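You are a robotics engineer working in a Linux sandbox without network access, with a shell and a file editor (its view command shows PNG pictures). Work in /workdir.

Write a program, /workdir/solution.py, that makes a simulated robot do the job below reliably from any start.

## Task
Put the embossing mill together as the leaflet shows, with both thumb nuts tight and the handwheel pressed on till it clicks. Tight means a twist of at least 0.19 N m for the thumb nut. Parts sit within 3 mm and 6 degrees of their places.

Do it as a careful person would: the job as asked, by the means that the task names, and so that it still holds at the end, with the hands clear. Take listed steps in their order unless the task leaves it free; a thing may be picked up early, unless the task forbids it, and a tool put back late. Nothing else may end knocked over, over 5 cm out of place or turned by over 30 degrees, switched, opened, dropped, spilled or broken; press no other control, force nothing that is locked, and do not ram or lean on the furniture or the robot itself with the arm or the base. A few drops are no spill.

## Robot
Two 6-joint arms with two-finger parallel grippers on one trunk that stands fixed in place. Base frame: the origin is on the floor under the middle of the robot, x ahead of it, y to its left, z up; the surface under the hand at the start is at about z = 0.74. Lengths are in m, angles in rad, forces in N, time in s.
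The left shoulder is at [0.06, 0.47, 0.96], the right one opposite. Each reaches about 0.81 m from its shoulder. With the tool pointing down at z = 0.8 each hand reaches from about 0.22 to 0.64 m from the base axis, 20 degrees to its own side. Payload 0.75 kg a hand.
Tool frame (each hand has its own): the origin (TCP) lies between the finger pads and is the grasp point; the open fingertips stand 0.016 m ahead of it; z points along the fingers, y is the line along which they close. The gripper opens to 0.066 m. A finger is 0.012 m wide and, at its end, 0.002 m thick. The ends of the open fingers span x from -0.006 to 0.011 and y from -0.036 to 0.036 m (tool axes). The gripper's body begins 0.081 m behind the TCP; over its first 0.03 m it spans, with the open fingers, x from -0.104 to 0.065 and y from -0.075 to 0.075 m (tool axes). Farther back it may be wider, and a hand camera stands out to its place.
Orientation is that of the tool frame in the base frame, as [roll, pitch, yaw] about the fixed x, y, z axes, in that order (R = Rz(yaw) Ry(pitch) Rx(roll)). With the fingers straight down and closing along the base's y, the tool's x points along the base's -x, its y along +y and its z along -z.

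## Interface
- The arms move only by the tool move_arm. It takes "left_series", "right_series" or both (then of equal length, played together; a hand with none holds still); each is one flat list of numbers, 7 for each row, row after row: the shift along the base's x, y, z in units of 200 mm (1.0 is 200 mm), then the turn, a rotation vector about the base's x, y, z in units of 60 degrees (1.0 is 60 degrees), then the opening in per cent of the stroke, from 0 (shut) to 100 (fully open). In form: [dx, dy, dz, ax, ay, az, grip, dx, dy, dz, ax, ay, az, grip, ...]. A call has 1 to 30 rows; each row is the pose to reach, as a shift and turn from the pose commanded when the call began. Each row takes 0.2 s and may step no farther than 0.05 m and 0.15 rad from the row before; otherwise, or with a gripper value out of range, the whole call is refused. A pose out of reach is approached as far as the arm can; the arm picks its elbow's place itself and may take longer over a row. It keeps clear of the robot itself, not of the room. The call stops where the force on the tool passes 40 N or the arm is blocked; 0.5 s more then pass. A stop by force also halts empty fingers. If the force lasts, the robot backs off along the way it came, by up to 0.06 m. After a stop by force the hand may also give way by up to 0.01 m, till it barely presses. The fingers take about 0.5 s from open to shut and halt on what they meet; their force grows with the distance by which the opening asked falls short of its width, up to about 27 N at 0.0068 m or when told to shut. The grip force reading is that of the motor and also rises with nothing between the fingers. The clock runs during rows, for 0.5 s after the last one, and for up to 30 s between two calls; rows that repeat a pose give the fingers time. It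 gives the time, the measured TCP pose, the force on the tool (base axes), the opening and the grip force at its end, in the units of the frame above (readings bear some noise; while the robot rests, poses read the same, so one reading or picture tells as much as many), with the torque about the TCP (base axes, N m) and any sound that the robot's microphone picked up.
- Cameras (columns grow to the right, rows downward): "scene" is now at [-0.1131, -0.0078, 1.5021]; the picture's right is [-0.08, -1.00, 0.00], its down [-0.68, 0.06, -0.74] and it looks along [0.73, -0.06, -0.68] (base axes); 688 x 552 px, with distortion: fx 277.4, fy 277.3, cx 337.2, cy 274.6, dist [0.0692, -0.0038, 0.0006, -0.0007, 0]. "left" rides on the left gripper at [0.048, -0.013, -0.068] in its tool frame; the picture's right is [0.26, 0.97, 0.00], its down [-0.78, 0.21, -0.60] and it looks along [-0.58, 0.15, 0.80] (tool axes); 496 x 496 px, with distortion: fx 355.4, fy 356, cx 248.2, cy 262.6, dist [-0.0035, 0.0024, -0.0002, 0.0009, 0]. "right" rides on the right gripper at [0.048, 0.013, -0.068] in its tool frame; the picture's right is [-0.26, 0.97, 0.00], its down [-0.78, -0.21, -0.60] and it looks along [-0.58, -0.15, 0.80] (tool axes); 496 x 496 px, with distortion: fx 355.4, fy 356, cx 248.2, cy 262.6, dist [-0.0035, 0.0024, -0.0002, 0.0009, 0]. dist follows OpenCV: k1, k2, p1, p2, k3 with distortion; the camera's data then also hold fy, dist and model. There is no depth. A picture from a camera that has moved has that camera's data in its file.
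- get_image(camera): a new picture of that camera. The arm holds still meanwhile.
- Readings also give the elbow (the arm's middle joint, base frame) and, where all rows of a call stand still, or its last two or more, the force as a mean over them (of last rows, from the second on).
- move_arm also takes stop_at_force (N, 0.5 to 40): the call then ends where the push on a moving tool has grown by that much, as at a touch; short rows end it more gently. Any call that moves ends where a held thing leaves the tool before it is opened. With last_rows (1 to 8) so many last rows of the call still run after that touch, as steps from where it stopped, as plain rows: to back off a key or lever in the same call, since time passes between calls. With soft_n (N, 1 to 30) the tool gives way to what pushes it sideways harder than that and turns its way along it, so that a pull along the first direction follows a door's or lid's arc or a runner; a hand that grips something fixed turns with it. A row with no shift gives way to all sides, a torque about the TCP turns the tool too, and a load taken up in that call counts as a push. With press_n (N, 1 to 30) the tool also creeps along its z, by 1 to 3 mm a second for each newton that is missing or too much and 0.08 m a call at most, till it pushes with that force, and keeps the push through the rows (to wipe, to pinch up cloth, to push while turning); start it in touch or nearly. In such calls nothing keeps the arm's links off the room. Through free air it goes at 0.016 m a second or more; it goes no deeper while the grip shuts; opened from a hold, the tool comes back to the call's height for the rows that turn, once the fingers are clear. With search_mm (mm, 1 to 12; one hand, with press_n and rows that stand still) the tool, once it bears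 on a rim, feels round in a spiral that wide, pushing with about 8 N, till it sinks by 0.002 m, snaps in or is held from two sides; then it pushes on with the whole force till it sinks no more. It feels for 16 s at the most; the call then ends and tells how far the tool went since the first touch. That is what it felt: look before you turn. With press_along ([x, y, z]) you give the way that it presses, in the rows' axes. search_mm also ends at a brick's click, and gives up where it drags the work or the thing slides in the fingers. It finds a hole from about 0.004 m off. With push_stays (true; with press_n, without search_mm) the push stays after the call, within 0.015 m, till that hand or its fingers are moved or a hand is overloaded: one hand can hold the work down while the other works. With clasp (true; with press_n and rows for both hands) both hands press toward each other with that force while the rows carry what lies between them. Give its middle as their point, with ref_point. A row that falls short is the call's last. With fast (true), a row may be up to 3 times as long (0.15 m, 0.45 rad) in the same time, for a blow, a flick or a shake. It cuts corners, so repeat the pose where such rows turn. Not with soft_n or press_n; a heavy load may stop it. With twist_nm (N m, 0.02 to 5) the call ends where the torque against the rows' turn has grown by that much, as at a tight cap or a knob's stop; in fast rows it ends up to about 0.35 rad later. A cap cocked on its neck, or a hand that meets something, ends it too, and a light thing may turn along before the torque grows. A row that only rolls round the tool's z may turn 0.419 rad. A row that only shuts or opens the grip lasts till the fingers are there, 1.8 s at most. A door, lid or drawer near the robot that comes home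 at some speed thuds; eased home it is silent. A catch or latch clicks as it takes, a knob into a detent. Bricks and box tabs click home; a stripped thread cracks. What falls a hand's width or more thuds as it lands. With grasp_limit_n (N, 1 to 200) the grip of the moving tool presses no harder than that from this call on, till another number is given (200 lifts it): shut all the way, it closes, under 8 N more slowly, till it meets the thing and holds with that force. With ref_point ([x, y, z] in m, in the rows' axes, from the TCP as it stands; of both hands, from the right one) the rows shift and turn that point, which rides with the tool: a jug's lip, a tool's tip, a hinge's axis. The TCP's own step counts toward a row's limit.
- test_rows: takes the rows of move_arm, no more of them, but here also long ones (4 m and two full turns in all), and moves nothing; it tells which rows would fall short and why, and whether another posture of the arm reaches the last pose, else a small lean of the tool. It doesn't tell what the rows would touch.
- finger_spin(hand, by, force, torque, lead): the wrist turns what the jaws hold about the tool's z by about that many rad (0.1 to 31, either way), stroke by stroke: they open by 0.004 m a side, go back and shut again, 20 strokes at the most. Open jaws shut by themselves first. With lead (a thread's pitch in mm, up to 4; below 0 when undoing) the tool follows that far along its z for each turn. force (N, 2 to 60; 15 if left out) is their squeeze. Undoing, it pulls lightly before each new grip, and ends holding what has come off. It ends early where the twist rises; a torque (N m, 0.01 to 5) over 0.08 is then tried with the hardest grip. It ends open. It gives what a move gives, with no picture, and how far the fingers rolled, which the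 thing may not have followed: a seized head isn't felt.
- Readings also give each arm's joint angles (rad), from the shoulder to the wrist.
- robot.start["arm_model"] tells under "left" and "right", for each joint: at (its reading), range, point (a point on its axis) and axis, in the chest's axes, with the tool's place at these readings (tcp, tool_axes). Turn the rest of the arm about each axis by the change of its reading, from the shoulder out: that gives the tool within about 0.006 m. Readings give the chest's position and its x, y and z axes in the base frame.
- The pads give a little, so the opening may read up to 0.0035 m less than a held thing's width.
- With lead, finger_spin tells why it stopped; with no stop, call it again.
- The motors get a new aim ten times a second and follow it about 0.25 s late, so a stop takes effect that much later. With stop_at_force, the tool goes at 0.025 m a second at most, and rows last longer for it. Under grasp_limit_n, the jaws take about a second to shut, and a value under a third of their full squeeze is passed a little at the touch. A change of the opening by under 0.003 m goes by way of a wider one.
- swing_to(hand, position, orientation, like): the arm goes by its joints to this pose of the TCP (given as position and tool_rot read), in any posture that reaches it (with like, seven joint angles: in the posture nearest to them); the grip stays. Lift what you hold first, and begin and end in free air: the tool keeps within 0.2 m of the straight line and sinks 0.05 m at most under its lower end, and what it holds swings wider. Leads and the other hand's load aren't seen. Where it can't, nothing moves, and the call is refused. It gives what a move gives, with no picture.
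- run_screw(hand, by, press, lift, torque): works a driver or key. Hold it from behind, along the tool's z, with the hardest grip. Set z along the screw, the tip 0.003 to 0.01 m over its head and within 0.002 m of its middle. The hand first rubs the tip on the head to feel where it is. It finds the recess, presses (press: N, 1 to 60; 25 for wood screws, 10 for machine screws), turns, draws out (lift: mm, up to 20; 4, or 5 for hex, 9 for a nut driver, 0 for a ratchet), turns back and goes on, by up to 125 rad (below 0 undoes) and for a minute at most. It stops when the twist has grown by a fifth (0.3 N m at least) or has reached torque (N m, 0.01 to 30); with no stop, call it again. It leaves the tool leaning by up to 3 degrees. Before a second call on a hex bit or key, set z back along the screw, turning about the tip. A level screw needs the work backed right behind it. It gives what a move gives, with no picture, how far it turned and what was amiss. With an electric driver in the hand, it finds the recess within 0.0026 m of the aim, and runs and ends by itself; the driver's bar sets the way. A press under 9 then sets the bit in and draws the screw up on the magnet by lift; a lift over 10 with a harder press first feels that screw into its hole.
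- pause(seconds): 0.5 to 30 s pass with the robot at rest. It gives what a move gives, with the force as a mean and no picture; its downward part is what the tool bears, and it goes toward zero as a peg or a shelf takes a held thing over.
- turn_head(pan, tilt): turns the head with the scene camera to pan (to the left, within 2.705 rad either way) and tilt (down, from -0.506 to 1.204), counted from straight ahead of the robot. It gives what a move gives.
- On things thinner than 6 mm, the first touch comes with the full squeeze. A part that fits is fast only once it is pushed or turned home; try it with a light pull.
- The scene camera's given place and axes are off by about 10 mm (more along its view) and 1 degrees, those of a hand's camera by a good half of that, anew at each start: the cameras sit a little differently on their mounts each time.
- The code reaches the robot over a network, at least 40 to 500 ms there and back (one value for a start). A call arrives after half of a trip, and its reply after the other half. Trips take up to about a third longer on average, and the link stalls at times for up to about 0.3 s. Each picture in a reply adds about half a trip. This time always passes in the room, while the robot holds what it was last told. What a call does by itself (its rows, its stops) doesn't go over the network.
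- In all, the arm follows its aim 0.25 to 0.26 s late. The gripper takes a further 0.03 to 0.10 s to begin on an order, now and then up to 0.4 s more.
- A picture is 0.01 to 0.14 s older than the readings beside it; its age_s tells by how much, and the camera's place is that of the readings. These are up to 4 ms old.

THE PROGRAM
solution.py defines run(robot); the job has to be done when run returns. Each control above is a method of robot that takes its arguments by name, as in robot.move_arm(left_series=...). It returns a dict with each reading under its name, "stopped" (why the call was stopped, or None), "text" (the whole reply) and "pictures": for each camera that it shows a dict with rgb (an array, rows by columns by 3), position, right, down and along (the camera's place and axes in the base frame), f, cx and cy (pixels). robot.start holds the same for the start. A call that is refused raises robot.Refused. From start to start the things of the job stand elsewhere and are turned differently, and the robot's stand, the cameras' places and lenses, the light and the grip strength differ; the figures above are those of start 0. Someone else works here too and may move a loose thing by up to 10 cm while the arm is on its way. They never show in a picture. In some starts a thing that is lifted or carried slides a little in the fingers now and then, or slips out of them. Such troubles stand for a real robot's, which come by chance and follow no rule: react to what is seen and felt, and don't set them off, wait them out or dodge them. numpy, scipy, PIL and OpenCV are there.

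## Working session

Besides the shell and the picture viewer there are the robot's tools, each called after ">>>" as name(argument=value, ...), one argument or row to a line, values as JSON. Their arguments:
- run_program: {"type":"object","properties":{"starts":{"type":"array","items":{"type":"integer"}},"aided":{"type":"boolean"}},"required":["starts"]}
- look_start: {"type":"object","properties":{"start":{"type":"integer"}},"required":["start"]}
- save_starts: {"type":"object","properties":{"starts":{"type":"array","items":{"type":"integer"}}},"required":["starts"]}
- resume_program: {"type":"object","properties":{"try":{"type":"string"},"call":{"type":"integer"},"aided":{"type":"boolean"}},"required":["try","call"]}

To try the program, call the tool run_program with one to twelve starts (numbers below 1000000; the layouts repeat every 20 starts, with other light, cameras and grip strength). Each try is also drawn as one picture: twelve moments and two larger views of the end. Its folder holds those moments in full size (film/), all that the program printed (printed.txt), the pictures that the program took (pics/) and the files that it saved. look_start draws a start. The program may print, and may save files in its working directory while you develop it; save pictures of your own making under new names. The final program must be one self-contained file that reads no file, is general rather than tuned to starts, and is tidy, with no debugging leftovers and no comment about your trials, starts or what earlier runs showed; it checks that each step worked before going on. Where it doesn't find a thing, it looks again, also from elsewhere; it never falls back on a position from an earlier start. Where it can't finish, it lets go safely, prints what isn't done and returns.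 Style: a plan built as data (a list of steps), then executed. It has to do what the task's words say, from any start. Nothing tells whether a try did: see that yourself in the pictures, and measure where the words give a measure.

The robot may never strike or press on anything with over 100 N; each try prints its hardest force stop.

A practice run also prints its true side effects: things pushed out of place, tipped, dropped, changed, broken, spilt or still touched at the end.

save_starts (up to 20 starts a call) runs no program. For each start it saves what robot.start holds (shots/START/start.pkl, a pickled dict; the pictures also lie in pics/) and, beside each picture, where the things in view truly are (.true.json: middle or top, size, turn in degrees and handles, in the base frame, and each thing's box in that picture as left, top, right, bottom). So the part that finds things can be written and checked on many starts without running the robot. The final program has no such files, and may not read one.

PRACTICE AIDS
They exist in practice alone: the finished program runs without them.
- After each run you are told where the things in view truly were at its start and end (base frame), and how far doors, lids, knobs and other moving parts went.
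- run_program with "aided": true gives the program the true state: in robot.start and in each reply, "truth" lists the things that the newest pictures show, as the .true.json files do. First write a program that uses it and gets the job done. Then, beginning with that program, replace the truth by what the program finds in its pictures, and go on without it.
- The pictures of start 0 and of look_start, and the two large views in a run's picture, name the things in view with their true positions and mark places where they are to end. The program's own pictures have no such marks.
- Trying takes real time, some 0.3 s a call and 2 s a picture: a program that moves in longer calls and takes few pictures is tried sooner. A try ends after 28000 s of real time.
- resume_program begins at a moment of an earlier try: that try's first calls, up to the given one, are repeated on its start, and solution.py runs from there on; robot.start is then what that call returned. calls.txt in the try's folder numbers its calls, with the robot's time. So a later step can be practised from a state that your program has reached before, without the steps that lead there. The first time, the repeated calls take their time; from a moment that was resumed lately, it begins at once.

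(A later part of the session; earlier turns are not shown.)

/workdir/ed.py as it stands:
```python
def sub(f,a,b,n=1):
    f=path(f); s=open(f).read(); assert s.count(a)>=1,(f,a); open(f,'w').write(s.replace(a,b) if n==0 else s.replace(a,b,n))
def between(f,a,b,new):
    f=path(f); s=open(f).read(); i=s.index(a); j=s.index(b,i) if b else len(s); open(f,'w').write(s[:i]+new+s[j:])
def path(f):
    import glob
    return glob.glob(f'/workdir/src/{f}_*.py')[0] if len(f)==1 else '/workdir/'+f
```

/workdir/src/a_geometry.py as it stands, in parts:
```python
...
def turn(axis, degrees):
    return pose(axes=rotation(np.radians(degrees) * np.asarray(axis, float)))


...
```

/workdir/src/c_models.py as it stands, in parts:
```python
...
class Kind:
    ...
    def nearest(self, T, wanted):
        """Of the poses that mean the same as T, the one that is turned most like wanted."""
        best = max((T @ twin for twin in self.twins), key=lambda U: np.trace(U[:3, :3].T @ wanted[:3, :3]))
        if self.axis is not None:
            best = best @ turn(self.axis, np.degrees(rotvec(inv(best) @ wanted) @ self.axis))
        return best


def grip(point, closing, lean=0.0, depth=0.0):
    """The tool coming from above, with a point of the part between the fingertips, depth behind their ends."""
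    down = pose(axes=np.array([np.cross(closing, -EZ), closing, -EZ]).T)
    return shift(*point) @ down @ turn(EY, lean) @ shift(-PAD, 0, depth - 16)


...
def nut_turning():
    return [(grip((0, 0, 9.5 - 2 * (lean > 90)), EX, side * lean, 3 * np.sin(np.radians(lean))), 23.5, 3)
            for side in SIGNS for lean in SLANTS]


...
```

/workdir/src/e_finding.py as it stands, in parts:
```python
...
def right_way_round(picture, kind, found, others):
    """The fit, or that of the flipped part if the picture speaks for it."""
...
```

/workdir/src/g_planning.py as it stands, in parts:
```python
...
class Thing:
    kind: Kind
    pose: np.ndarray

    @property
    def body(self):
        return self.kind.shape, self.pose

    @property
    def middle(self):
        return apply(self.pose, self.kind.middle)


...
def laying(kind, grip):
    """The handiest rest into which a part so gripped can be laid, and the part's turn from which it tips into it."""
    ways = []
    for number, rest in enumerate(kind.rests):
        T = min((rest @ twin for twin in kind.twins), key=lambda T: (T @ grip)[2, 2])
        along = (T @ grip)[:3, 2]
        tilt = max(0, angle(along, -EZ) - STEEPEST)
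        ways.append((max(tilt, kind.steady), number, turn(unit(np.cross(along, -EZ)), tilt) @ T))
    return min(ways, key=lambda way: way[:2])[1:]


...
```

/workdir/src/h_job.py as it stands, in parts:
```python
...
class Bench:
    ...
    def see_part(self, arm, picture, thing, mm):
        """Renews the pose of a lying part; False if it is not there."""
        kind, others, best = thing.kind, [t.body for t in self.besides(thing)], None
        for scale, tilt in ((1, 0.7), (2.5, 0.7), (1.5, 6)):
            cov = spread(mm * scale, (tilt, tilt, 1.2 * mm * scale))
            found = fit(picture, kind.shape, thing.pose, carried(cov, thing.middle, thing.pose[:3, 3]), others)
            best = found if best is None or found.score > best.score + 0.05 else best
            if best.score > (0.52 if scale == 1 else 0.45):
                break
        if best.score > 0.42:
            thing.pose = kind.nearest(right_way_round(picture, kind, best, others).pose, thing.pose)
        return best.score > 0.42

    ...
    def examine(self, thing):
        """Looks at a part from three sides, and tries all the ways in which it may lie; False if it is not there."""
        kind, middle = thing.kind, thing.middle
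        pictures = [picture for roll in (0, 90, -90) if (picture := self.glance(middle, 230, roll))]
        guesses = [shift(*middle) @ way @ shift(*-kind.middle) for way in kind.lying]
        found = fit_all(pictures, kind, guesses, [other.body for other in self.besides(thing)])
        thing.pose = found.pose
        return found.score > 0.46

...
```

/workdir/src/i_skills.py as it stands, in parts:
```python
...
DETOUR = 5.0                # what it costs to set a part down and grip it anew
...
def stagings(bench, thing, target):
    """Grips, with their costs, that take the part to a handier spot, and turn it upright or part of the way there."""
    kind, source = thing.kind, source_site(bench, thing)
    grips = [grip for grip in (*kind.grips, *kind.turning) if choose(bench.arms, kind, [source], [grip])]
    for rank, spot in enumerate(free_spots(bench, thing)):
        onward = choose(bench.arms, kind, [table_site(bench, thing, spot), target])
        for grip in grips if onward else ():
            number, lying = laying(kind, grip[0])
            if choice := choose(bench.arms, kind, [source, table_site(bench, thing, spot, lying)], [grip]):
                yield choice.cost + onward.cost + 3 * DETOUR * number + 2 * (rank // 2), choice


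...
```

```bash
cd /workdir && python3 - <<'E'
from ed import *
sub('g','''    kind: Kind
    pose: np.ndarray

    @property
    def body''','''    kind: Kind
    pose: np.ndarray
    examined: bool = False      # it has been seen from several sides, so that its way round is sure

    @property
    def body''')
sub('h','''            thing.pose = kind.nearest(right_way_round(picture, kind, best, others).pose, thing.pose)
''','''            best = best if thing.examined else right_way_round(picture, kind, best, others)
            thing.pose = kind.nearest(best.pose, thing.pose)
''')
sub('h','''        thing.pose = found.pose
        return found.score > 0.46''','''        thing.pose, thing.examined = found.pose, True
        return found.score > 0.46''')
sub('c','9.5 - 2 * (lean > 90)','9')
sub('g','''    """The handiest rest into which a part so gripped can be laid, and the part's turn from which it tips into it."""
''','''    """What it costs to lay a part so gripped into its handiest rest, and the turn from which it tips into that."""
''')
sub('g','''ways.append((max(tilt, kind.steady), number, turn(''','''ways.append((max(tilt, kind.steady), 20 * number + tilt / 2, turn(''')
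sub('i','''            number, lying = laying(kind, grip[0])''','''            cost, lying = laying(kind, grip[0])''')
sub('i','yield choice.cost + onward.cost + 3 * DETOUR * number + 2 * (rank // 2), choice','yield choice.cost + cost + onward.cost + 2 * (rank // 2), choice')
E
awk '/=== step 12/,/=== step 13/' runs/035_start0/log.txt | grep -E "push|=> along|feel_in|inspect" | sed -E 's/ +/ /g' | awk '/push \[/{split($0,a,"F"); p=$0; sub(/ c[0-9]+ tool.*/,"",p); f=a[2]; next} /push at/{print p, $0, f; next} {print}' | cut -c1-130
```

```text
 => along 27.79 (28.0) aside 2.56 off [ 2.36 0.75 27.79 0.4 -0.47 0.31]
 => along 12.75 (12.9) aside 0.98 off [-0.84 0.07 12.75 -0.06 0.33 -0.41]
 => along 11.67 (11.7) aside 0.89 off [ 0.84 -0.19 11.67 -0.04 -0.03 0.08]
 push [-0.24 0.55 -2. ]  push at [ 2.93 -0.16 12.66]  [2.1, -1.7, -0.9]
 push [-0.55 0.83 -2. ]  push at [ 3.6 -0.19 11.95]  [3.5, -4.1, -0.5]
 push [-0.56 0.83 -2. ]  push at [ 0.77 -0.22 7.67]  [3.6, -6.2, 0.1]
 push [-0.2 0.52 -2. ]  push at [ 0.93 -0.35 7.69]  [5.4, -4.5, 0.3]
 push [-0.19 0.67 -2. ]  push at [ 1.02 -0.36 7.71]  [5.0, -4.2, 3.6]
 push [-0.23 0.72 -2. ]  push at [ 1.17 -0.33 7.82]  [3.7, -4.6, 5.2]
 push [-0.31 0.79 -1.08]  push at [ 1.13 -0.19 7.72]  [4.9, -4.5, 5.1]
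 push [-0.37 0.71 -1.14]  push at [ 1.08 -0.14 7.63]  [4.3, -4.9, 6.6]
 push [-0.37 0.67 -0.24]  push at [ 0.93 -0.15 7.63]  [5.8, -6.2, 5.5]
 push [-0.44 0.54 -0.9 ]  push at [ 0.76 -0.06 7.66]  [5.8, -5.6, 5.8]
 push [-0.44 0.22 -0.72]  push at [ 0.51 -0.1 7.65]  [6.3, -6.1, 5.9]
 push [-0.1 -0.09 -0.66]  push at [ 0.35 -0.16 7.57]  [6.1, -5.5, 6.4]
 push [ 0.36 -0.12 -0.36]  push at [ 0.27 -0.1 7.57]  [0.9, -2.3, 5.1]
 push [ 0.64 0.17 -1.14]  push at [ 0.19 -0.04 7.56]  [1.7, -2.9, 4.4]
 push [ 0.64 0.1 -1.56]  push at [ 0.19 -0.04 7.56]  [0.2, -0.6, 5.2]
 push [ 0.61 0.64 -1.08]  push at [ 0.19 -0.04 7.56]  [-0.2, -0.1, 6.6]
 push [ 0.15 1.08 -0.24]  push at [0.23 0.04 7.37]  [2.2, -1.1, 7.6]
 push [-0.65 1.1 0.36]  push at [0.31 0.13 7.26]  [1.9, -2.6, 7.9]
 push [-1.29 0.55 0.54]  push at [-0.19 0.45 7.17]  [4.3, -5.3, 7.4]
 push [-1.25 -0.63 0.24]  push at [-0.45 0.34 7.09]  [1.0, -1.9, 6.8]
 push [-0.57 -1.28 -0.12]  push at [-0.53 0.42 7.08]  [0.3, 0.3, 6.0]
 push [ 0.15 -1.39 -0.6 ]  push at [-0.47 0.49 7.08]  [-1.5, 2.5, 5.1]
 push [ 0.78 -1.16 -1.14]  push at [-0.44 0.44 7.05]  [-4.2, 5.7, 6.9]
 push [ 1.2 -0.46 -0.06]  push at [-0.38 0.52 7.05]  [-4.6, 5.9, 5.7]
 push [ 0.85 0.36 -0.78]  push at [-0.07 0.31 6.95]  [-6.2, 8.5, 8.2]
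 push [0.09 1.07 0.72]  push at [0.01 0.25 6.95]  [-2.3, 2.8, 8.6]
 feel_in (6, 7) False in 26 steps, F [-2.3 2.8 8.6]
 => along 13.35 (15.7) aside 1.12 off [-0.91 -0.01 13.37 -5.76 0.41 0.21]
 => along 11.29 (11.5) aside 0.57 off [-0.44 0.36 11.29 0.07 0.57 -0.12]
 push [-0.01 -0.4 -2. ]  push at [-0.68 -0.97 11.47]  [4.0, -3.5, -1.2]
 push [ 0.83 0.03 -2. ]  push at [-0.57 -1.16 11.67]  [-0.9, 1.3, -1.4]
 push [ 0.89 0.17 -2. ]  push at [ 0.41 -1.3 11.86]  [-1.2, -0.3, -0.4]
 push [ 0.56 0.78 -2. ]  push at [ 1.45 -1.31 11.7 ]  [0.8, -2.9, -0.2]
 push [ 0.09 1. -2. ]  push at [ 1.47 -0.51 10.69]  [2.8, -3.7, -0.6]
 push [-0.3 0.95 -2. ]  push at [ 0.65 -0.39 8.68]  [2.3, -3.3, 1.7]
 push [-0.05 0.53 -2. ]  push at [0.44 0.27 7.42]  [2.9, -3.7, 4.5]
 push [-0.33 0.13 -2. ]  push at [0.88 0.18 7.31]  [3.7, -5.2, 6.2]
 push [-0.47 0.42 -1.08]  push at [0.92 0.15 7.35]  [3.5, -4.9, 6.7]
 push [-0.47 0.45 -0.78]  push at [0.87 0.23 7.32]  [3.6, -5.6, 9.2]
 push [-0.49 0.39 0.72]  push at [0.74 0.23 7.45]  [4.9, -6.7, 6.8]
 push [-0.57 0.28 -0.72]  push at [0.71 0.28 7.45]  [5.7, -6.8, 6.9]
 push [-0.61 0.04 -0.66]  push at [0.56 0.2 7.55]  [5.9, -6.6, 6.7]
 push [-0.29 -0.19 -0.78]  push at [0.34 0.27 7.57]  [6.1, -6.2, 6.9]
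 push [ 0.12 -0.3 -0.66]  push at [0.32 0.33 7.55]  [0.5, 0.1, 6.5]
 push [ 0.38 0.01 -0.9 ]  push at [0.26 0.25 7.55]  [1.1, -1.5, 7.7]
 push [ 0.41 0.56 -0.18]  push at [0.21 0.25 7.57]  [-0.6, 1.8, 6.7]
 push [-0.02 0.97 -0.78]  push at [0.2 0.32 7.55]  [4.9, -5.7, 9.8]
 push [-0.79 0.97 1.08]  push at [0.13 0.34 7.55]  [4.7, -6.2, 8.3]
 push [-1.35 0.38 0.18]  push at [-1.1 0.4 7.56]  [5.6, -7.1, 8.2]
 push [-0.88 -1.09 0.12]  push at [-1.27 0.38 7.57]  [5.7, -5.4, 6.8]
 push [-0.24 -1.38 -0.72]  push at [-1.33 0.3 7.57]  [2.4, -1.3, 7.2]
 push [ 0.37 -1.35 -0.48]  push at [-1.52 0.28 7.58]  [-2.6, 3.6, 4.6]
 push [ 0.41 -1.34 -2. ]  push at [-1.1 0.23 7.47]  [-4.7, 7.3, 9.9]
 push [ 0.89 -1.08 1.14]  push at [-0.37 0.21 7.34]  [-5.2, 8.7, 7.7]
 push [ 1.3 -0.32 -0.18]  push at [ 1.13 -0.15 7.45]  [-4.3, 7.6, 8.9]
 feel_in (6, 8) False in 26 steps, F [-4.3 7.6 8.9]
 => along 11.71 (11.9) aside 3.20 off [-3.08 0.55 11.71 0.02 0.4 0.25]
 => along 10.85 (11.0) aside 1.22 off [-1.19 -0.26 10.85 0.01 0.29 0.05]
 => along 8.92 (9.2) aside 3.01 off [-2.99 0.35 8.92 -0.04 0.55 0.05]
 => along 11.82 (11.9) aside 0.38 off [-0.18 0.28 11.82 0.04 -0.1 -0.15]
 push [-0.08 -0.21 -2. ]  push at [ 0.91 0.29 12.91]  [-1.6, 3.5, -0.2]
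 push [-0.54 0.39 -2. ]  push at [ 2.06 0.18 12.81]  [0.8, -0.8, 0.5]
 push [-0.66 0.75 -2. ]  push at [ 2.64 0.32 11.63]  [3.0, -2.5, -1.1]
 push [-0.69 0.72 -2. ]  push at [ 1.53 -0.01 9.15]  [2.9, -3.9, 0.9]
 push [-0.59 0.81 -2. ]  push at [0.67 0.11 7.06]  [3.5, -2.7, -0.8]
 push [-0.34 0.33 -2. ]  push at [-0.26 0.07 5.34]  [2.2, -3.6, 0.5]
 push [ 0.07 -0.17 -2. ]  push at [-0.14 0.02 5.14]  [0.8, -1.6, 0.9]
 push [ 0.05 -0.08 -2. ]  push at [-0.22 -0.05 4.35]  [0.4, -0.1, 1.9]
 push [ 0.12 -0.1 -2. ]  push at [-0.3 -0.06 3.84]  [-0.2, 1.5, 1.9]
 push [ 0.16 -0.14 -2.8 ]  push at [-0.25 0.03 2.74]  [-1.7, 2.5, 1.4]
 feel_in (6, 10) True in 10 steps, F [-1.7 2.5 1.4]
 push [ 0.23 -0. -1.8 ]  push at [-0.09 -0.24 0.38]  [-6.5, 8.9, 5.7]
 push [ 0.18 0.05 -1.8 ]  push at [-0.08 -0.29 0.4 ]  [-4.8, 5.9, 6.7]
 => along 0.51 (0.6) aside 0.42 off [-0.05 -0.33 0.51 -0.03 -0.19 0.21]
 inspect 0.3 (0.5) score 0.77 frame [318.31 -15.26] -52.9
```

```bash
cd /workdir && wc -l src/*.py && cat mk.py && ls runs | tail -8
```

```text
   92 src/a_geometry.py
  134 src/b_solids.py
  240 src/c_models.py
  217 src/d_fitting.py
  134 src/e_finding.py
  261 src/f_arm.py
  127 src/g_planning.py
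  264 src/h_job.py
  515 src/i_skills.py
   93 src/j_plan.py
 2077 total
# usage: mk.py final | mk.py [steps like 0-9,12] [run first] [exp.py]
import sys,glob,pickle,zlib,base64
src=''.join(open(f).read() for f in sorted(glob.glob('/workdir/src/*.py')))
a=sys.argv[1:]
if a[:1]!=['final']:
    exp=a.pop() if a and a[-1].endswith('.py') else None
    todo=[i for r in (a[0] if a else '0-99').split(',') for i in range(int(r.split('-')[0]),int(r.split('-')[-1])+1)]; saved=None
    if len(a)>1:
        d=glob.glob(f'/workdir/runs/{a[1]}*')[0]; s=pickle.load(open(d+'/dbg.pkl','rb'))['states'][int(a[2])]
        saved=base64.b64encode(zlib.compress(pickle.dumps(s))).decode(); print('resume',d,'call',s['calls'])
    if exp: src+=open('/workdir/'+exp).read()+f'\nPLAN[{todo[-1]}].actions=(experiment,)\n'
    src+=open('/workdir/debug.py').read()+f'\nRESUME={(todo,saved)!r}\n'
compile(src,'s','exec'); open('/workdir/solution.py','w').write(src)
034_start4
034_start5
034_start6
034_start7
035_start0
035_start1
035_start2
035_start3
```

```bash
cd /workdir && cat src/a_geometry.py src/b_solids.py src/c_models.py
```

```text
"""Puts the embossing mill together with two arms and their hand cameras.

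All lengths are in mm, poses are 4x4 matrices.  Parts are found by fitting small
solid models to the edges in the pictures; every move near a part is steered by
such a fit.
"""
from collections import Counter
from dataclasses import dataclass, field, replace
from functools import cache, cached_property
from itertools import combinations

import cv2
import numpy as np
from scipy.optimize import least_squares
from scipy.spatial.transform import Rotation

# ---------------------------------------------------------------- geometry

EX, EY, EZ = np.eye(3)


def unit(v):
    v = np.asarray(v, float)
    return v / (np.linalg.norm(v, axis=-1, keepdims=True) + 1e-12)


def rotation(vector):
    return Rotation.from_rotvec(vector).as_matrix()


def rotvec(matrix):
    return Rotation.from_matrix(matrix[:3, :3]).as_rotvec()


def pose(position=(0, 0, 0), axes=np.eye(3)):
    T = np.eye(4)
    T[:3, :3], T[:3, 3] = axes, position
    return T


def shift(x=0.0, y=0.0, z=0.0):
    return pose((x, y, z))


def turn(axis, degrees):
    return pose(axes=rotation(np.radians(degrees) * np.asarray(axis, float)))


def inv(T):
    return pose(-T[:3, :3].T @ T[:3, 3], T[:3, :3].T)


def apply(T, points):
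    return np.asarray(points, float) @ T[:3, :3].T + T[:3, 3]


def nudged(T, twist):
    """T shifted by twist[:3] and turned about its own origin by twist[3:]."""
    return pose(T[:3, 3] + twist[:3], rotation(twist[3:]) @ T[:3, :3])


def difference(A, B):
    """The twist that takes B to A."""
    return np.r_[A[:3, 3] - B[:3, 3], rotvec(A[:3, :3] @ B[:3, :3].T)]


def angle(a, b):
    return float(np.degrees(np.arccos(np.clip(unit(a) @ unit(b), -1, 1))))


def heading(T):
    return float(np.degrees(np.arctan2(T[1, 0], T[0, 0])))


def wrapped(degrees, period=360.0):
    return (degrees + period / 2) % period - period / 2


def spread(mm, degrees, axes=np.eye(3)):
    """Covariance of a twist, from standard deviations along and about the given axes."""
    sd = np.r_[np.broadcast_to(mm, 3), np.radians(np.broadcast_to(degrees, 3))]
    B = np.kron(np.eye(2), axes[:3, :3]) * sd
    return B @ B.T


def carried(cov, origin, point):
    """Covariance of a twist about origin, as a twist about another point."""
    A = np.eye(6)
    A[:3, 3:] = np.cross(np.eye(3), np.asarray(point) - origin).T
    return A @ cov @ A.T


# ---------------------------------------------------------------- solid models

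class Shape:
    """A union of convex solids, with points along its edges."""

    SIDES = 18

    def __init__(self, spacing=1.5):
        self.spacing = spacing
        self.solids, self.stuff, self.corners = [], [], []
        self.edges, self.cones = [], []

    def _solid(self, low, high, stuff):
        low, high = np.array(low, float), np.array(high, float)
        points = np.r_[low, high]
        faces = [low, high] + [np.array([low[i - 1], low[i], high[i], high[i - 1]]) for i in range(len(low))]
        planes = []
        for face in faces:
            middle = face.mean(0)
            normal = unit(np.cross(face - middle, np.roll(face, -1, 0) - middle).sum(0))
            normal *= np.sign(normal @ (middle - points.mean(0)))
            planes.append(np.r_[normal, (points @ normal).max()])
        self.solids.append(np.array(planes + [planes[0]] * (self.SIDES + 2 - len(planes))))
        self.stuff.append(stuff)
        self.corners.append(points)

    def line(self, a, b):
        a, b = np.array(a, float), np.array(b, float)
        count = max(1, round(np.linalg.norm(b - a) / self.spacing - 0.3))
        along = (np.arange(count)[:, None] + 0.8) / (count + 0.6)
        self.edges.append(np.c_[a + along * (b - a), np.tile(unit(b - a), (count, 1)), np.zeros(count)])

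    def circle(self, centre, axis, radius, mark=False):
        """A round edge; a mark is one that needs no crease in the solids, like the rim of a hole."""
        count = max(10, round(2 * np.pi * radius / self.spacing))
        out = self._ring(axis, count)
        self.edges.append(np.c_[np.array(centre) + radius * out, np.cross(axis, out), np.full(count, mark)])

    @staticmethod
    def _ring(axis, count):
        u = np.roll(axis, 1)
        phase = np.arange(count)[:, None] * 2 * np.pi / count
        return np.cos(phase) * u + np.sin(phase) * np.cross(axis, u)

    def loft(self, low, high, stuff, edges=True):
        self._solid(low, high, stuff)
        for i in range(len(low) if edges else 0):
            self.line(low[i - 1], low[i])
            self.line(high[i - 1], high[i])
            self.line(low[i], high[i])

    def box(self, x, y, z, stuff, top=None, edges=True):
        """A box over the given spans; top gives other x and y spans for its upper face."""
        def face(x, y, z):
            return [(x[0], y[0], z), (x[1], y[0], z), (x[1], y[1], z), (x[0], y[1], z)]
        self.loft(face(x, y, z[0]), face(*(top or (x, y)), z[1]), stuff, edges)

    def lathe(self, origin, axis, profile, stuff):
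        """A turned body; the profile lists (place along the axis, radius)."""
        ring = self._ring(axis, self.SIDES)
        for (s0, r0), (s1, r1) in zip(profile, profile[1:]):
            if s0 != s1:
                a, b = origin + s0 * axis, origin + s1 * axis
                self._solid(a + r0 * ring, b + r1 * ring, stuff)
                self.cones.append((a, b, r0, r1))
        for s, r in profile:
            self.circle(origin + s * axis, axis, r)

    def done(self):
        self.planes = np.array(self.solids, np.float32)
        self.stuff = np.array(self.stuff)
        self.middles = np.array([(c.min(0) + c.max(0)) / 2 for c in self.corners])
        self.radii = np.array([np.linalg.norm(c - m, axis=1).max() for c, m in zip(self.corners, self.middles)])
        self.edges = np.concatenate(self.edges or [np.zeros((0, 7))])
        return self

    def carrying(self, bodies):
        """This shape with other (shape, pose) pairs on it, which hide its edges and add none."""
        s = Shape()
        s.edges, s.cones = [self.edges], self.cones
        for shape, T in [(self, np.eye(4))] + bodies:
            for corners, stuff in zip(shape.corners, shape.stuff):
                s._solid(*np.split(apply(T, corners), 2), stuff)
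        return s.done()

    def outline(self, eye):
        """Edge points, their tangents and marks, with the outlines of round solids seen from eye."""
        found = [self.edges]
        for a, b, r0, r1 in self.cones:
            length, axis = np.linalg.norm(b - a), unit(b - a)
            height = (eye - a) @ axis
            across = eye - a - height * axis
            cos = np.clip((r0 + (r1 - r0) * height / length) / (np.linalg.norm(across) + 1e-9), -1, 1)
            count = max(1, round(length / self.spacing - 0.3))
            along = (np.arange(count)[:, None] + 0.8) / (count + 0.6)
            for side in (-1, 1):
                out = cos * unit(across) + side * np.sqrt(1 - cos * cos) * np.cross(axis, unit(across))
                start, end = a + r0 * out, b + r1 * out
                found.append(np.c_[start + along * (end - start), np.tile(unit(end - start), (count, 1)),
                                   np.zeros(count)])
        found = np.concatenate(found)
        return found[:, :3], found[:, 3:6], found[:, 6] > 0

    def cast(self, eye, rays):
        """For unit rays from eye: distance, stuff and surface normal of the first hit."""
        distance, stuff, normal = np.full(len(rays), np.inf), np.zeros(len(rays), int), np.zeros((len(rays), 3))
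        to = self.middles - eye
        ray, solid = np.nonzero((to * to).sum(1) - (rays @ to.T) ** 2 < self.radii ** 2)
        planes = self.planes[solid]
        rate = np.einsum('npk,nk->np', planes[..., :3], rays[ray].astype(np.float32)) + 1e-12
        t = (self.planes[..., 3] - self.planes[..., :3] @ eye.astype(np.float32))[solid] / rate
        entering = np.where(rate < 0, t, -np.inf)
        enter = entering.max(1, initial=-np.inf)
        hit = np.nonzero((enter > 0) & (enter < np.where(rate > 0, t, np.inf).min(1, initial=np.inf)))[0]
        hit = hit[np.argsort(-enter[hit])]
        distance[ray[hit]], stuff[ray[hit]] = enter[hit], self.stuff[solid[hit]]
        normal[ray[hit]] = planes[hit, entering[hit].argmax(1), :3]
        return distance, stuff, normal

    def depth(self, points):
        """How far points lie inside the shape; outside it is negative."""
        return (self.planes[..., 3, None] - self.planes[..., :3] @ points.T.astype(np.float32)).min(1).max(0)


def cast(bodies, eye, rays):
    """The first hits among (shape, pose) pairs."""
    distance, stuff, normal = np.full(len(rays), np.inf), np.zeros(len(rays), int), np.zeros((len(rays), 3))
    for shape, T in bodies:
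        d, s, n = shape.cast(apply(inv(T), eye), rays @ T[:3, :3])
        nearer = d < distance
        distance[nearer], stuff[nearer], normal[nearer] = d[nearer], s[nearer], n[nearer] @ T[:3, :3].T
    return distance, stuff, normal


# ---------------------------------------------------------------- the mill and the hand

GREEN, STEEL, BRONZE, BLACK, BRASS, WHITE, RED, FINGER, GUARD = range(1, 10)
SIGNS = (-1, 1)
TABLE = 740.0           # height of the work surface
HOUSING, POST, POST_TOP, STUD_TOP = 55.0, 22.0, 96.0, 116.0     # x of the housings, y of studs and dowels
PILLAR = (17.0, 50.0)
PAD = 3.4               # the middle of the finger pads, along the tool's x


def frame_shape():
    """The frame: x runs along the rollers to the handwheel's side, the studs stand at +y."""
    s = Shape(2.5)
    s.box((-74.3, 74.3), (-85.1, 85.1), (2.8, 13.9), GREEN)
    for sx in SIGNS:
        x = sx * HOUSING
        xs = (x - 6.95, x + 6.95)
        s.box(xs, (-32, 32), (13.9, 35), GREEN)
        for sy in SIGNS:
            s.box(xs, (sy * 5.4, sy * 32), (35, 45), GREEN)
            s.box(xs, (sy * 10.4, sy * 32), (45, 93), GREEN)
            s.box(xs, (sy * 10.4, sy * 32), (93, POST_TOP), GREEN, top=(xs, (sy * 12.3, sy * 32)))
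            pillar = np.array([sx * PILLAR[0], sy * PILLAR[1], 0])
            s.lathe(pillar, EZ, [(13.9, 8.1), (48, 8.1)], GREEN)
            s.lathe(pillar, EZ, [(48, 2.9), (52, 2.9), (54, 1.6)], STEEL)
        s.lathe(np.array([x, -POST, 0]), EZ, [(POST_TOP, 2.9), (102.5, 2.9), (105, 1.6)], STEEL)
        s.lathe(np.array([x, POST, 0]), EZ, [(POST_TOP, 2.9), (115, 2.9), (STUD_TOP, 2.2)], STEEL)
    return s.done()


def slider_shape(height, stuff):
    """The four flanges with which a bearing or a block rides on its housing."""
    s = Shape()
    for sx in SIGNS:
        for sy in SIGNS:
            xs, ys = (sx * 7.35, sx * 10.25), (sy * 7.6, sy * 14.95)
            s.box(xs, ys, (3, height), stuff)
            s.box((sx * 9, sx * 10.25), ys, (0, 3), stuff, top=(xs, ys))
    return s


def bearing_shape():
    s, xs = slider_shape(27, BRONZE), (-7.35, 7.35)
    s.box(xs, (-9.95, 9.95), (0, 22), BRONZE)
    for sy in SIGNS:
        s.box(xs, (sy * 5.3, sy * 9.95), (22, 25), BRONZE)
        s.box(xs, (sy * 5.3, sy * 9.95), (25, 27), BRONZE, top=(xs, (sy * 7, sy * 9.95)))
    return s.done()


def block_shape():
    s, xs = slider_shape(23.2, BLACK), (-7.35, 7.35)
    s.box(xs, (-9.95, 9.95), (5.3, 23.2), BLACK)
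    for sy in SIGNS:
        s.box(xs, (sy * 5.3, sy * 9.95), (1, 5.3), BLACK)
    return s.done()


def plate_shape(x, y, corner, holes, radius, stuff, bevel=0.0):
    s, faces = Shape(), []
    for z, less in ((0, 0), (8, bevel)):
        a, b = x - less, y - less
        half = [(a, b - corner), (a - corner, b), (corner - a, b), (-a, b - corner)]
        faces.append([(sign * u, sign * v, z) for sign in SIGNS for u, v in half])
        for hole in holes:
            s.circle((*hole, z), EZ, radius + less, mark=True)
    s.loft(*faces, stuff)
    return s.done()


def nut_shape():
    s = Shape(1.2)
    s.lathe(np.zeros(3), EZ, [(0, 7), (4, 7), (4, 12.1), (15, 12.1)], BRASS)
    for z in (0, 15):
        s.circle((0, 0, z), EZ, 3.2, mark=True)
    return s.done()


def roller_shape(stuff, long_end):
    s = Shape(1.5)
    s.lathe(np.zeros(3), EX, [(-42.5, 15.93), (42.5, 15.93)], stuff)
    collar, short = [(42.5, 7), (46, 7), (47, 6), (47, 5)], [(63.4, 5), (64, 4.4)]
    s.lathe(np.zeros(3), -EX, collar + short, STEEL)
    s.lathe(np.zeros(3), EX, collar + ([(68, 5), (68, 4), (81.2, 4), (84, 2.5)] if long_end else short), STEEL)
    return s.done()


def wheel_shape():
    """The handwheel: its hub's face is at x = 0."""
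    s = Shape()
    s.lathe(np.zeros(3), EX, [(0, 9.55), (5.2, 9.55), (5.2, 25.85), (21.4, 25.85)], RED)
    s.circle((0, 0, 0), EX, 4.1, mark=True)
    return s.done()


@cache
def finger_shape(width, margin=0.0):
    """Both fingers at an opening, in the tool frame; with a margin they only serve to mask the view."""
    s = Shape(1.5)
    for side in SIGNS:
        def section(z, x0, x1, y0, y1):
            ys = side * (width / 2 + y0 - margin), side * (width / 2 + y1 + margin)
            return np.array([(x0 - margin, ys[0], z), (x1 + margin, ys[0], z),
                             (x1 + margin, ys[1], z), (x0 - margin, ys[1], z)])
        tip, waist = section(16 + margin, -1.6, 8.4, 0.15, 1.85), section(-35, -19.5, 18.7, 4.95, 23.75)
        knuckle, root = section(-45, -23, 26, 5.5, 26), section(-81, -23, 20, 8, 27)
        s.loft(tip, waist, GUARD if margin else FINGER, edges=False)
        s.loft(waist, knuckle, GUARD, edges=False)
        s.loft(knuckle, root, GUARD, edges=False)
        for i in range(4):
            s.line(tip[i - 1], tip[i])
            s.line(tip[i], tip[i] + 0.85 * (waist[i] - tip[i]))
    return s.done()


@cache
def hand_shape(width):
    """The whole hand, for keeping it clear of things."""
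    s, fingers = Shape(4.0), finger_shape(width)
    for corners in fingers.corners:
        s.loft(corners[:4], corners[4:], GUARD)
    s.box((-26, 26), (-75, 75), (-112, -81), GUARD)
    s.box((-60, 30), (-40, 40), (-200, -108), GUARD)
    s.box((-104, -56), (-23, 23), (-140, -86), GUARD)
    s.box((26, 65), (-25, 25), (-90, -65), GUARD)
    return s.done()


@dataclass(eq=False)
class Kind:
    """A kind of part.  Its origin is at the middle of its foot, or on its axis."""
    name: str
    shape: Shape
    stuff: int
    twins: list                 # turns that leave the part looking and working the same
    rests: list                 # the ways in which it can lie on a level surface, the handiest first
    grips: list = ()            # (tool pose in the part's frame, opening when shut on it, cost)
    turning: list = ()          # further grips, for turning a part over that has fallen
    steady: float = 18.0        # let go at this tilt, it still tips back into its rest
    axis: np.ndarray = None     # the axis of a round part
    holes: np.ndarray = None    # the line from one hole of a plate to the other
    flip: np.ndarray = None     # a turn that leaves the part looking much the same, though it is not

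    def __post_init__(self):
        self.corners = np.concatenate(self.shape.corners)
        self.body = [c for c, stuff in zip(self.shape.corners, self.shape.stuff) if stuff == self.stuff]
        body = np.concatenate(self.body)
        self.middle = (body.min(0) + body.max(0)) / 2

    @cached_property
    def lying(self):
        """All the ways in which it can lie, at every twelve degrees."""
        ways = []
        for T in (turn(EZ, yaw) @ rest for rest in self.rests for yaw in range(0, 360, 12)):
            if all(self.apart(T, U) > 2 for U in ways):
                ways.append(T)
        return ways

    def apart(self, T, U):
        """By how many degrees two poses differ."""
        return np.degrees(np.linalg.norm(rotvec(inv(self.nearest(T, U)) @ U)))

    def foot(self, T):
        return apply(T, self.corners)[:, 2].min()

    def nearest(self, T, wanted):
        """Of the poses that mean the same as T, the one that is turned most like wanted."""
        best = max((T @ twin for twin in self.twins), key=lambda U: np.trace(U[:3, :3].T @ wanted[:3, :3]))
        if self.axis is not None:
            best = best @ turn(self.axis, np.degrees(rotvec(inv(best) @ wanted) @ self.axis))
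        return best


def grip(point, closing, lean=0.0, depth=0.0):
    """The tool coming from above, with a point of the part between the fingertips, depth behind their ends."""
    down = pose(axes=np.array([np.cross(closing, -EZ), closing, -EZ]).T)
    return shift(*point) @ down @ turn(EY, lean) @ shift(-PAD, 0, depth - 16)


def about(point, axis, degrees):
    return shift(*point) @ turn(axis, degrees) @ shift(*-np.array(point))


SAME = np.eye(4)
HALF_TURN = [SAME, turn(EZ, 180)]
SPINS = range(0, 360, 10)
ON_ANY_FACE = [SAME, turn(EX, 90), turn(EY, 90), turn(EX, 180)]
LEANS = (0, -10, 10, -20, 20, -30, 30)
SLANTS = (35, 45, 55, 70, 90, 110, 125, 135, 145)


def slider_grips(z):
    return [(grip((0, y, z), EX, lean), 20.2, abs(lean) / 10 + (y > 0)) for y in (-11.3, 11.3) for lean in LEANS]


def slider_turning(height):
    return [(grip(side * point + (height / 2 + 4 * np.cos(np.radians(lean))) * EZ, closing, side * lean), width, 3)
            for point, closing, width in ((-9 * EY, EX, 20.2), (5.5 * EX, EY, 29.6))
            for side in SIGNS for lean in (0, 20, *SLANTS, 160, 180)]


def nut_turning():
    return [(grip((0, 0, 9), EX, side * lean, 3 * np.sin(np.radians(lean))), 23.5, 3)
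            for side in SIGNS for lean in SLANTS]


def roller_grips():
    return [(grip((x, 0, 0), side * EY, lean, 4), 30.8, abs(lean) / 15 + abs(x) / 3)
            for x in (0, -8, 8) for side in SIGNS for lean in (0, -10, 10, -15, 15, -30, 30)]


FRAME = Kind('mill frame', frame_shape(), GREEN, [SAME], [SAME])
RUBBER_ROLLER = Kind('rubber roller', roller_shape(BLACK, False), BLACK,
                     [turn(EX, a) @ half for a in SPINS for half in HALF_TURN], [SAME], roller_grips(), axis=EX)
BRASS_ROLLER = Kind('brass roller', roller_shape(BRASS, True), BRASS,
                    [turn(EX, a) for a in SPINS], [SAME], roller_grips(), axis=EX, flip=turn(EZ, 180))
BEARING = Kind('bronze bearing', bearing_shape(), BRONZE, HALF_TURN, ON_ANY_FACE, slider_grips(18),
               slider_turning(27), flip=about((0, 0, 13.5), EX, 180))
BLOCK = Kind('pressure block', block_shape(), BLACK, HALF_TURN, ON_ANY_FACE, slider_grips(16),
             slider_turning(23.2), flip=about((0, 0, 11.6), EX, 180))
BAR = Kind('clamp bar', plate_shape(7.9, 32, 2, [(0, -POST), (0, POST)], 3.25, STEEL, 0.3), STEEL,
           HALF_TURN, [SAME, turn(EY, 25)],
           [(grip((0, y, 2.5), side * EX, lean), 15.5, abs(lean) / 10 + abs(y - 11) / 2)
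            for y in (11, 2, 20) for side in SIGNS for lean in LEANS],
           [(grip((0, 0, 5), EX, lean), 15.5, 5) for lean in (*LEANS, 40, -40)], holes=2 * POST * EY)
NUT = Kind('thumb nut', nut_shape(), BRASS, [turn(EZ, a) for a in SPINS], [turn(EY, a) for a in (0, 90, 180, 38)],
           [(grip((0, 0, 5), EX, lean), 23.5, abs(lean) / 10) for lean in (0, -10, 10, -20, 20, -30, 30, -40, 40)],
           nut_turning(), axis=EZ, flip=about((0, 0, 9.5), EX, 180))
FEED_TABLE = Kind('feed table', plate_shape(29, 28, 1.6, [(-PILLAR[0], 0), (PILLAR[0], 0)], 3.1, WHITE), WHITE,
                  HALF_TURN, [SAME], [(grip((0, y, 2.5), EX, lean), 57.7, abs(lean) / 10 + abs(y))
                                      for y in (0, -5, 5) for lean in range(-25, 26, 5)],
                  [(grip((0, 0, 4), closing, lean), width, 5) for closing, width in ((EX, 57.7), (EY, 55.7))
                   for lean in (*LEANS, 40, -40)], holes=2 * PILLAR[0] * EX)
WHEEL = Kind('handwheel', wheel_shape(), RED, [turn(EX, a) for a in SPINS], [turn(EY, a) for a in (0, 90, -90, -72)],
             [(grip((13.3, 0, 0), -EY, lean, 7), 50.3, abs(lean) / 15) for lean in LEANS],
             [(grip((13.3, 0, 0), side * EY, way * lean, 2.5), 50.3, 3)
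              for side in SIGNS for way in SIGNS for lean in (40, 45, 60, 75, 90)],
             steady=8, axis=EX, flip=about((13.3, 0, 0), EZ, 180))
```

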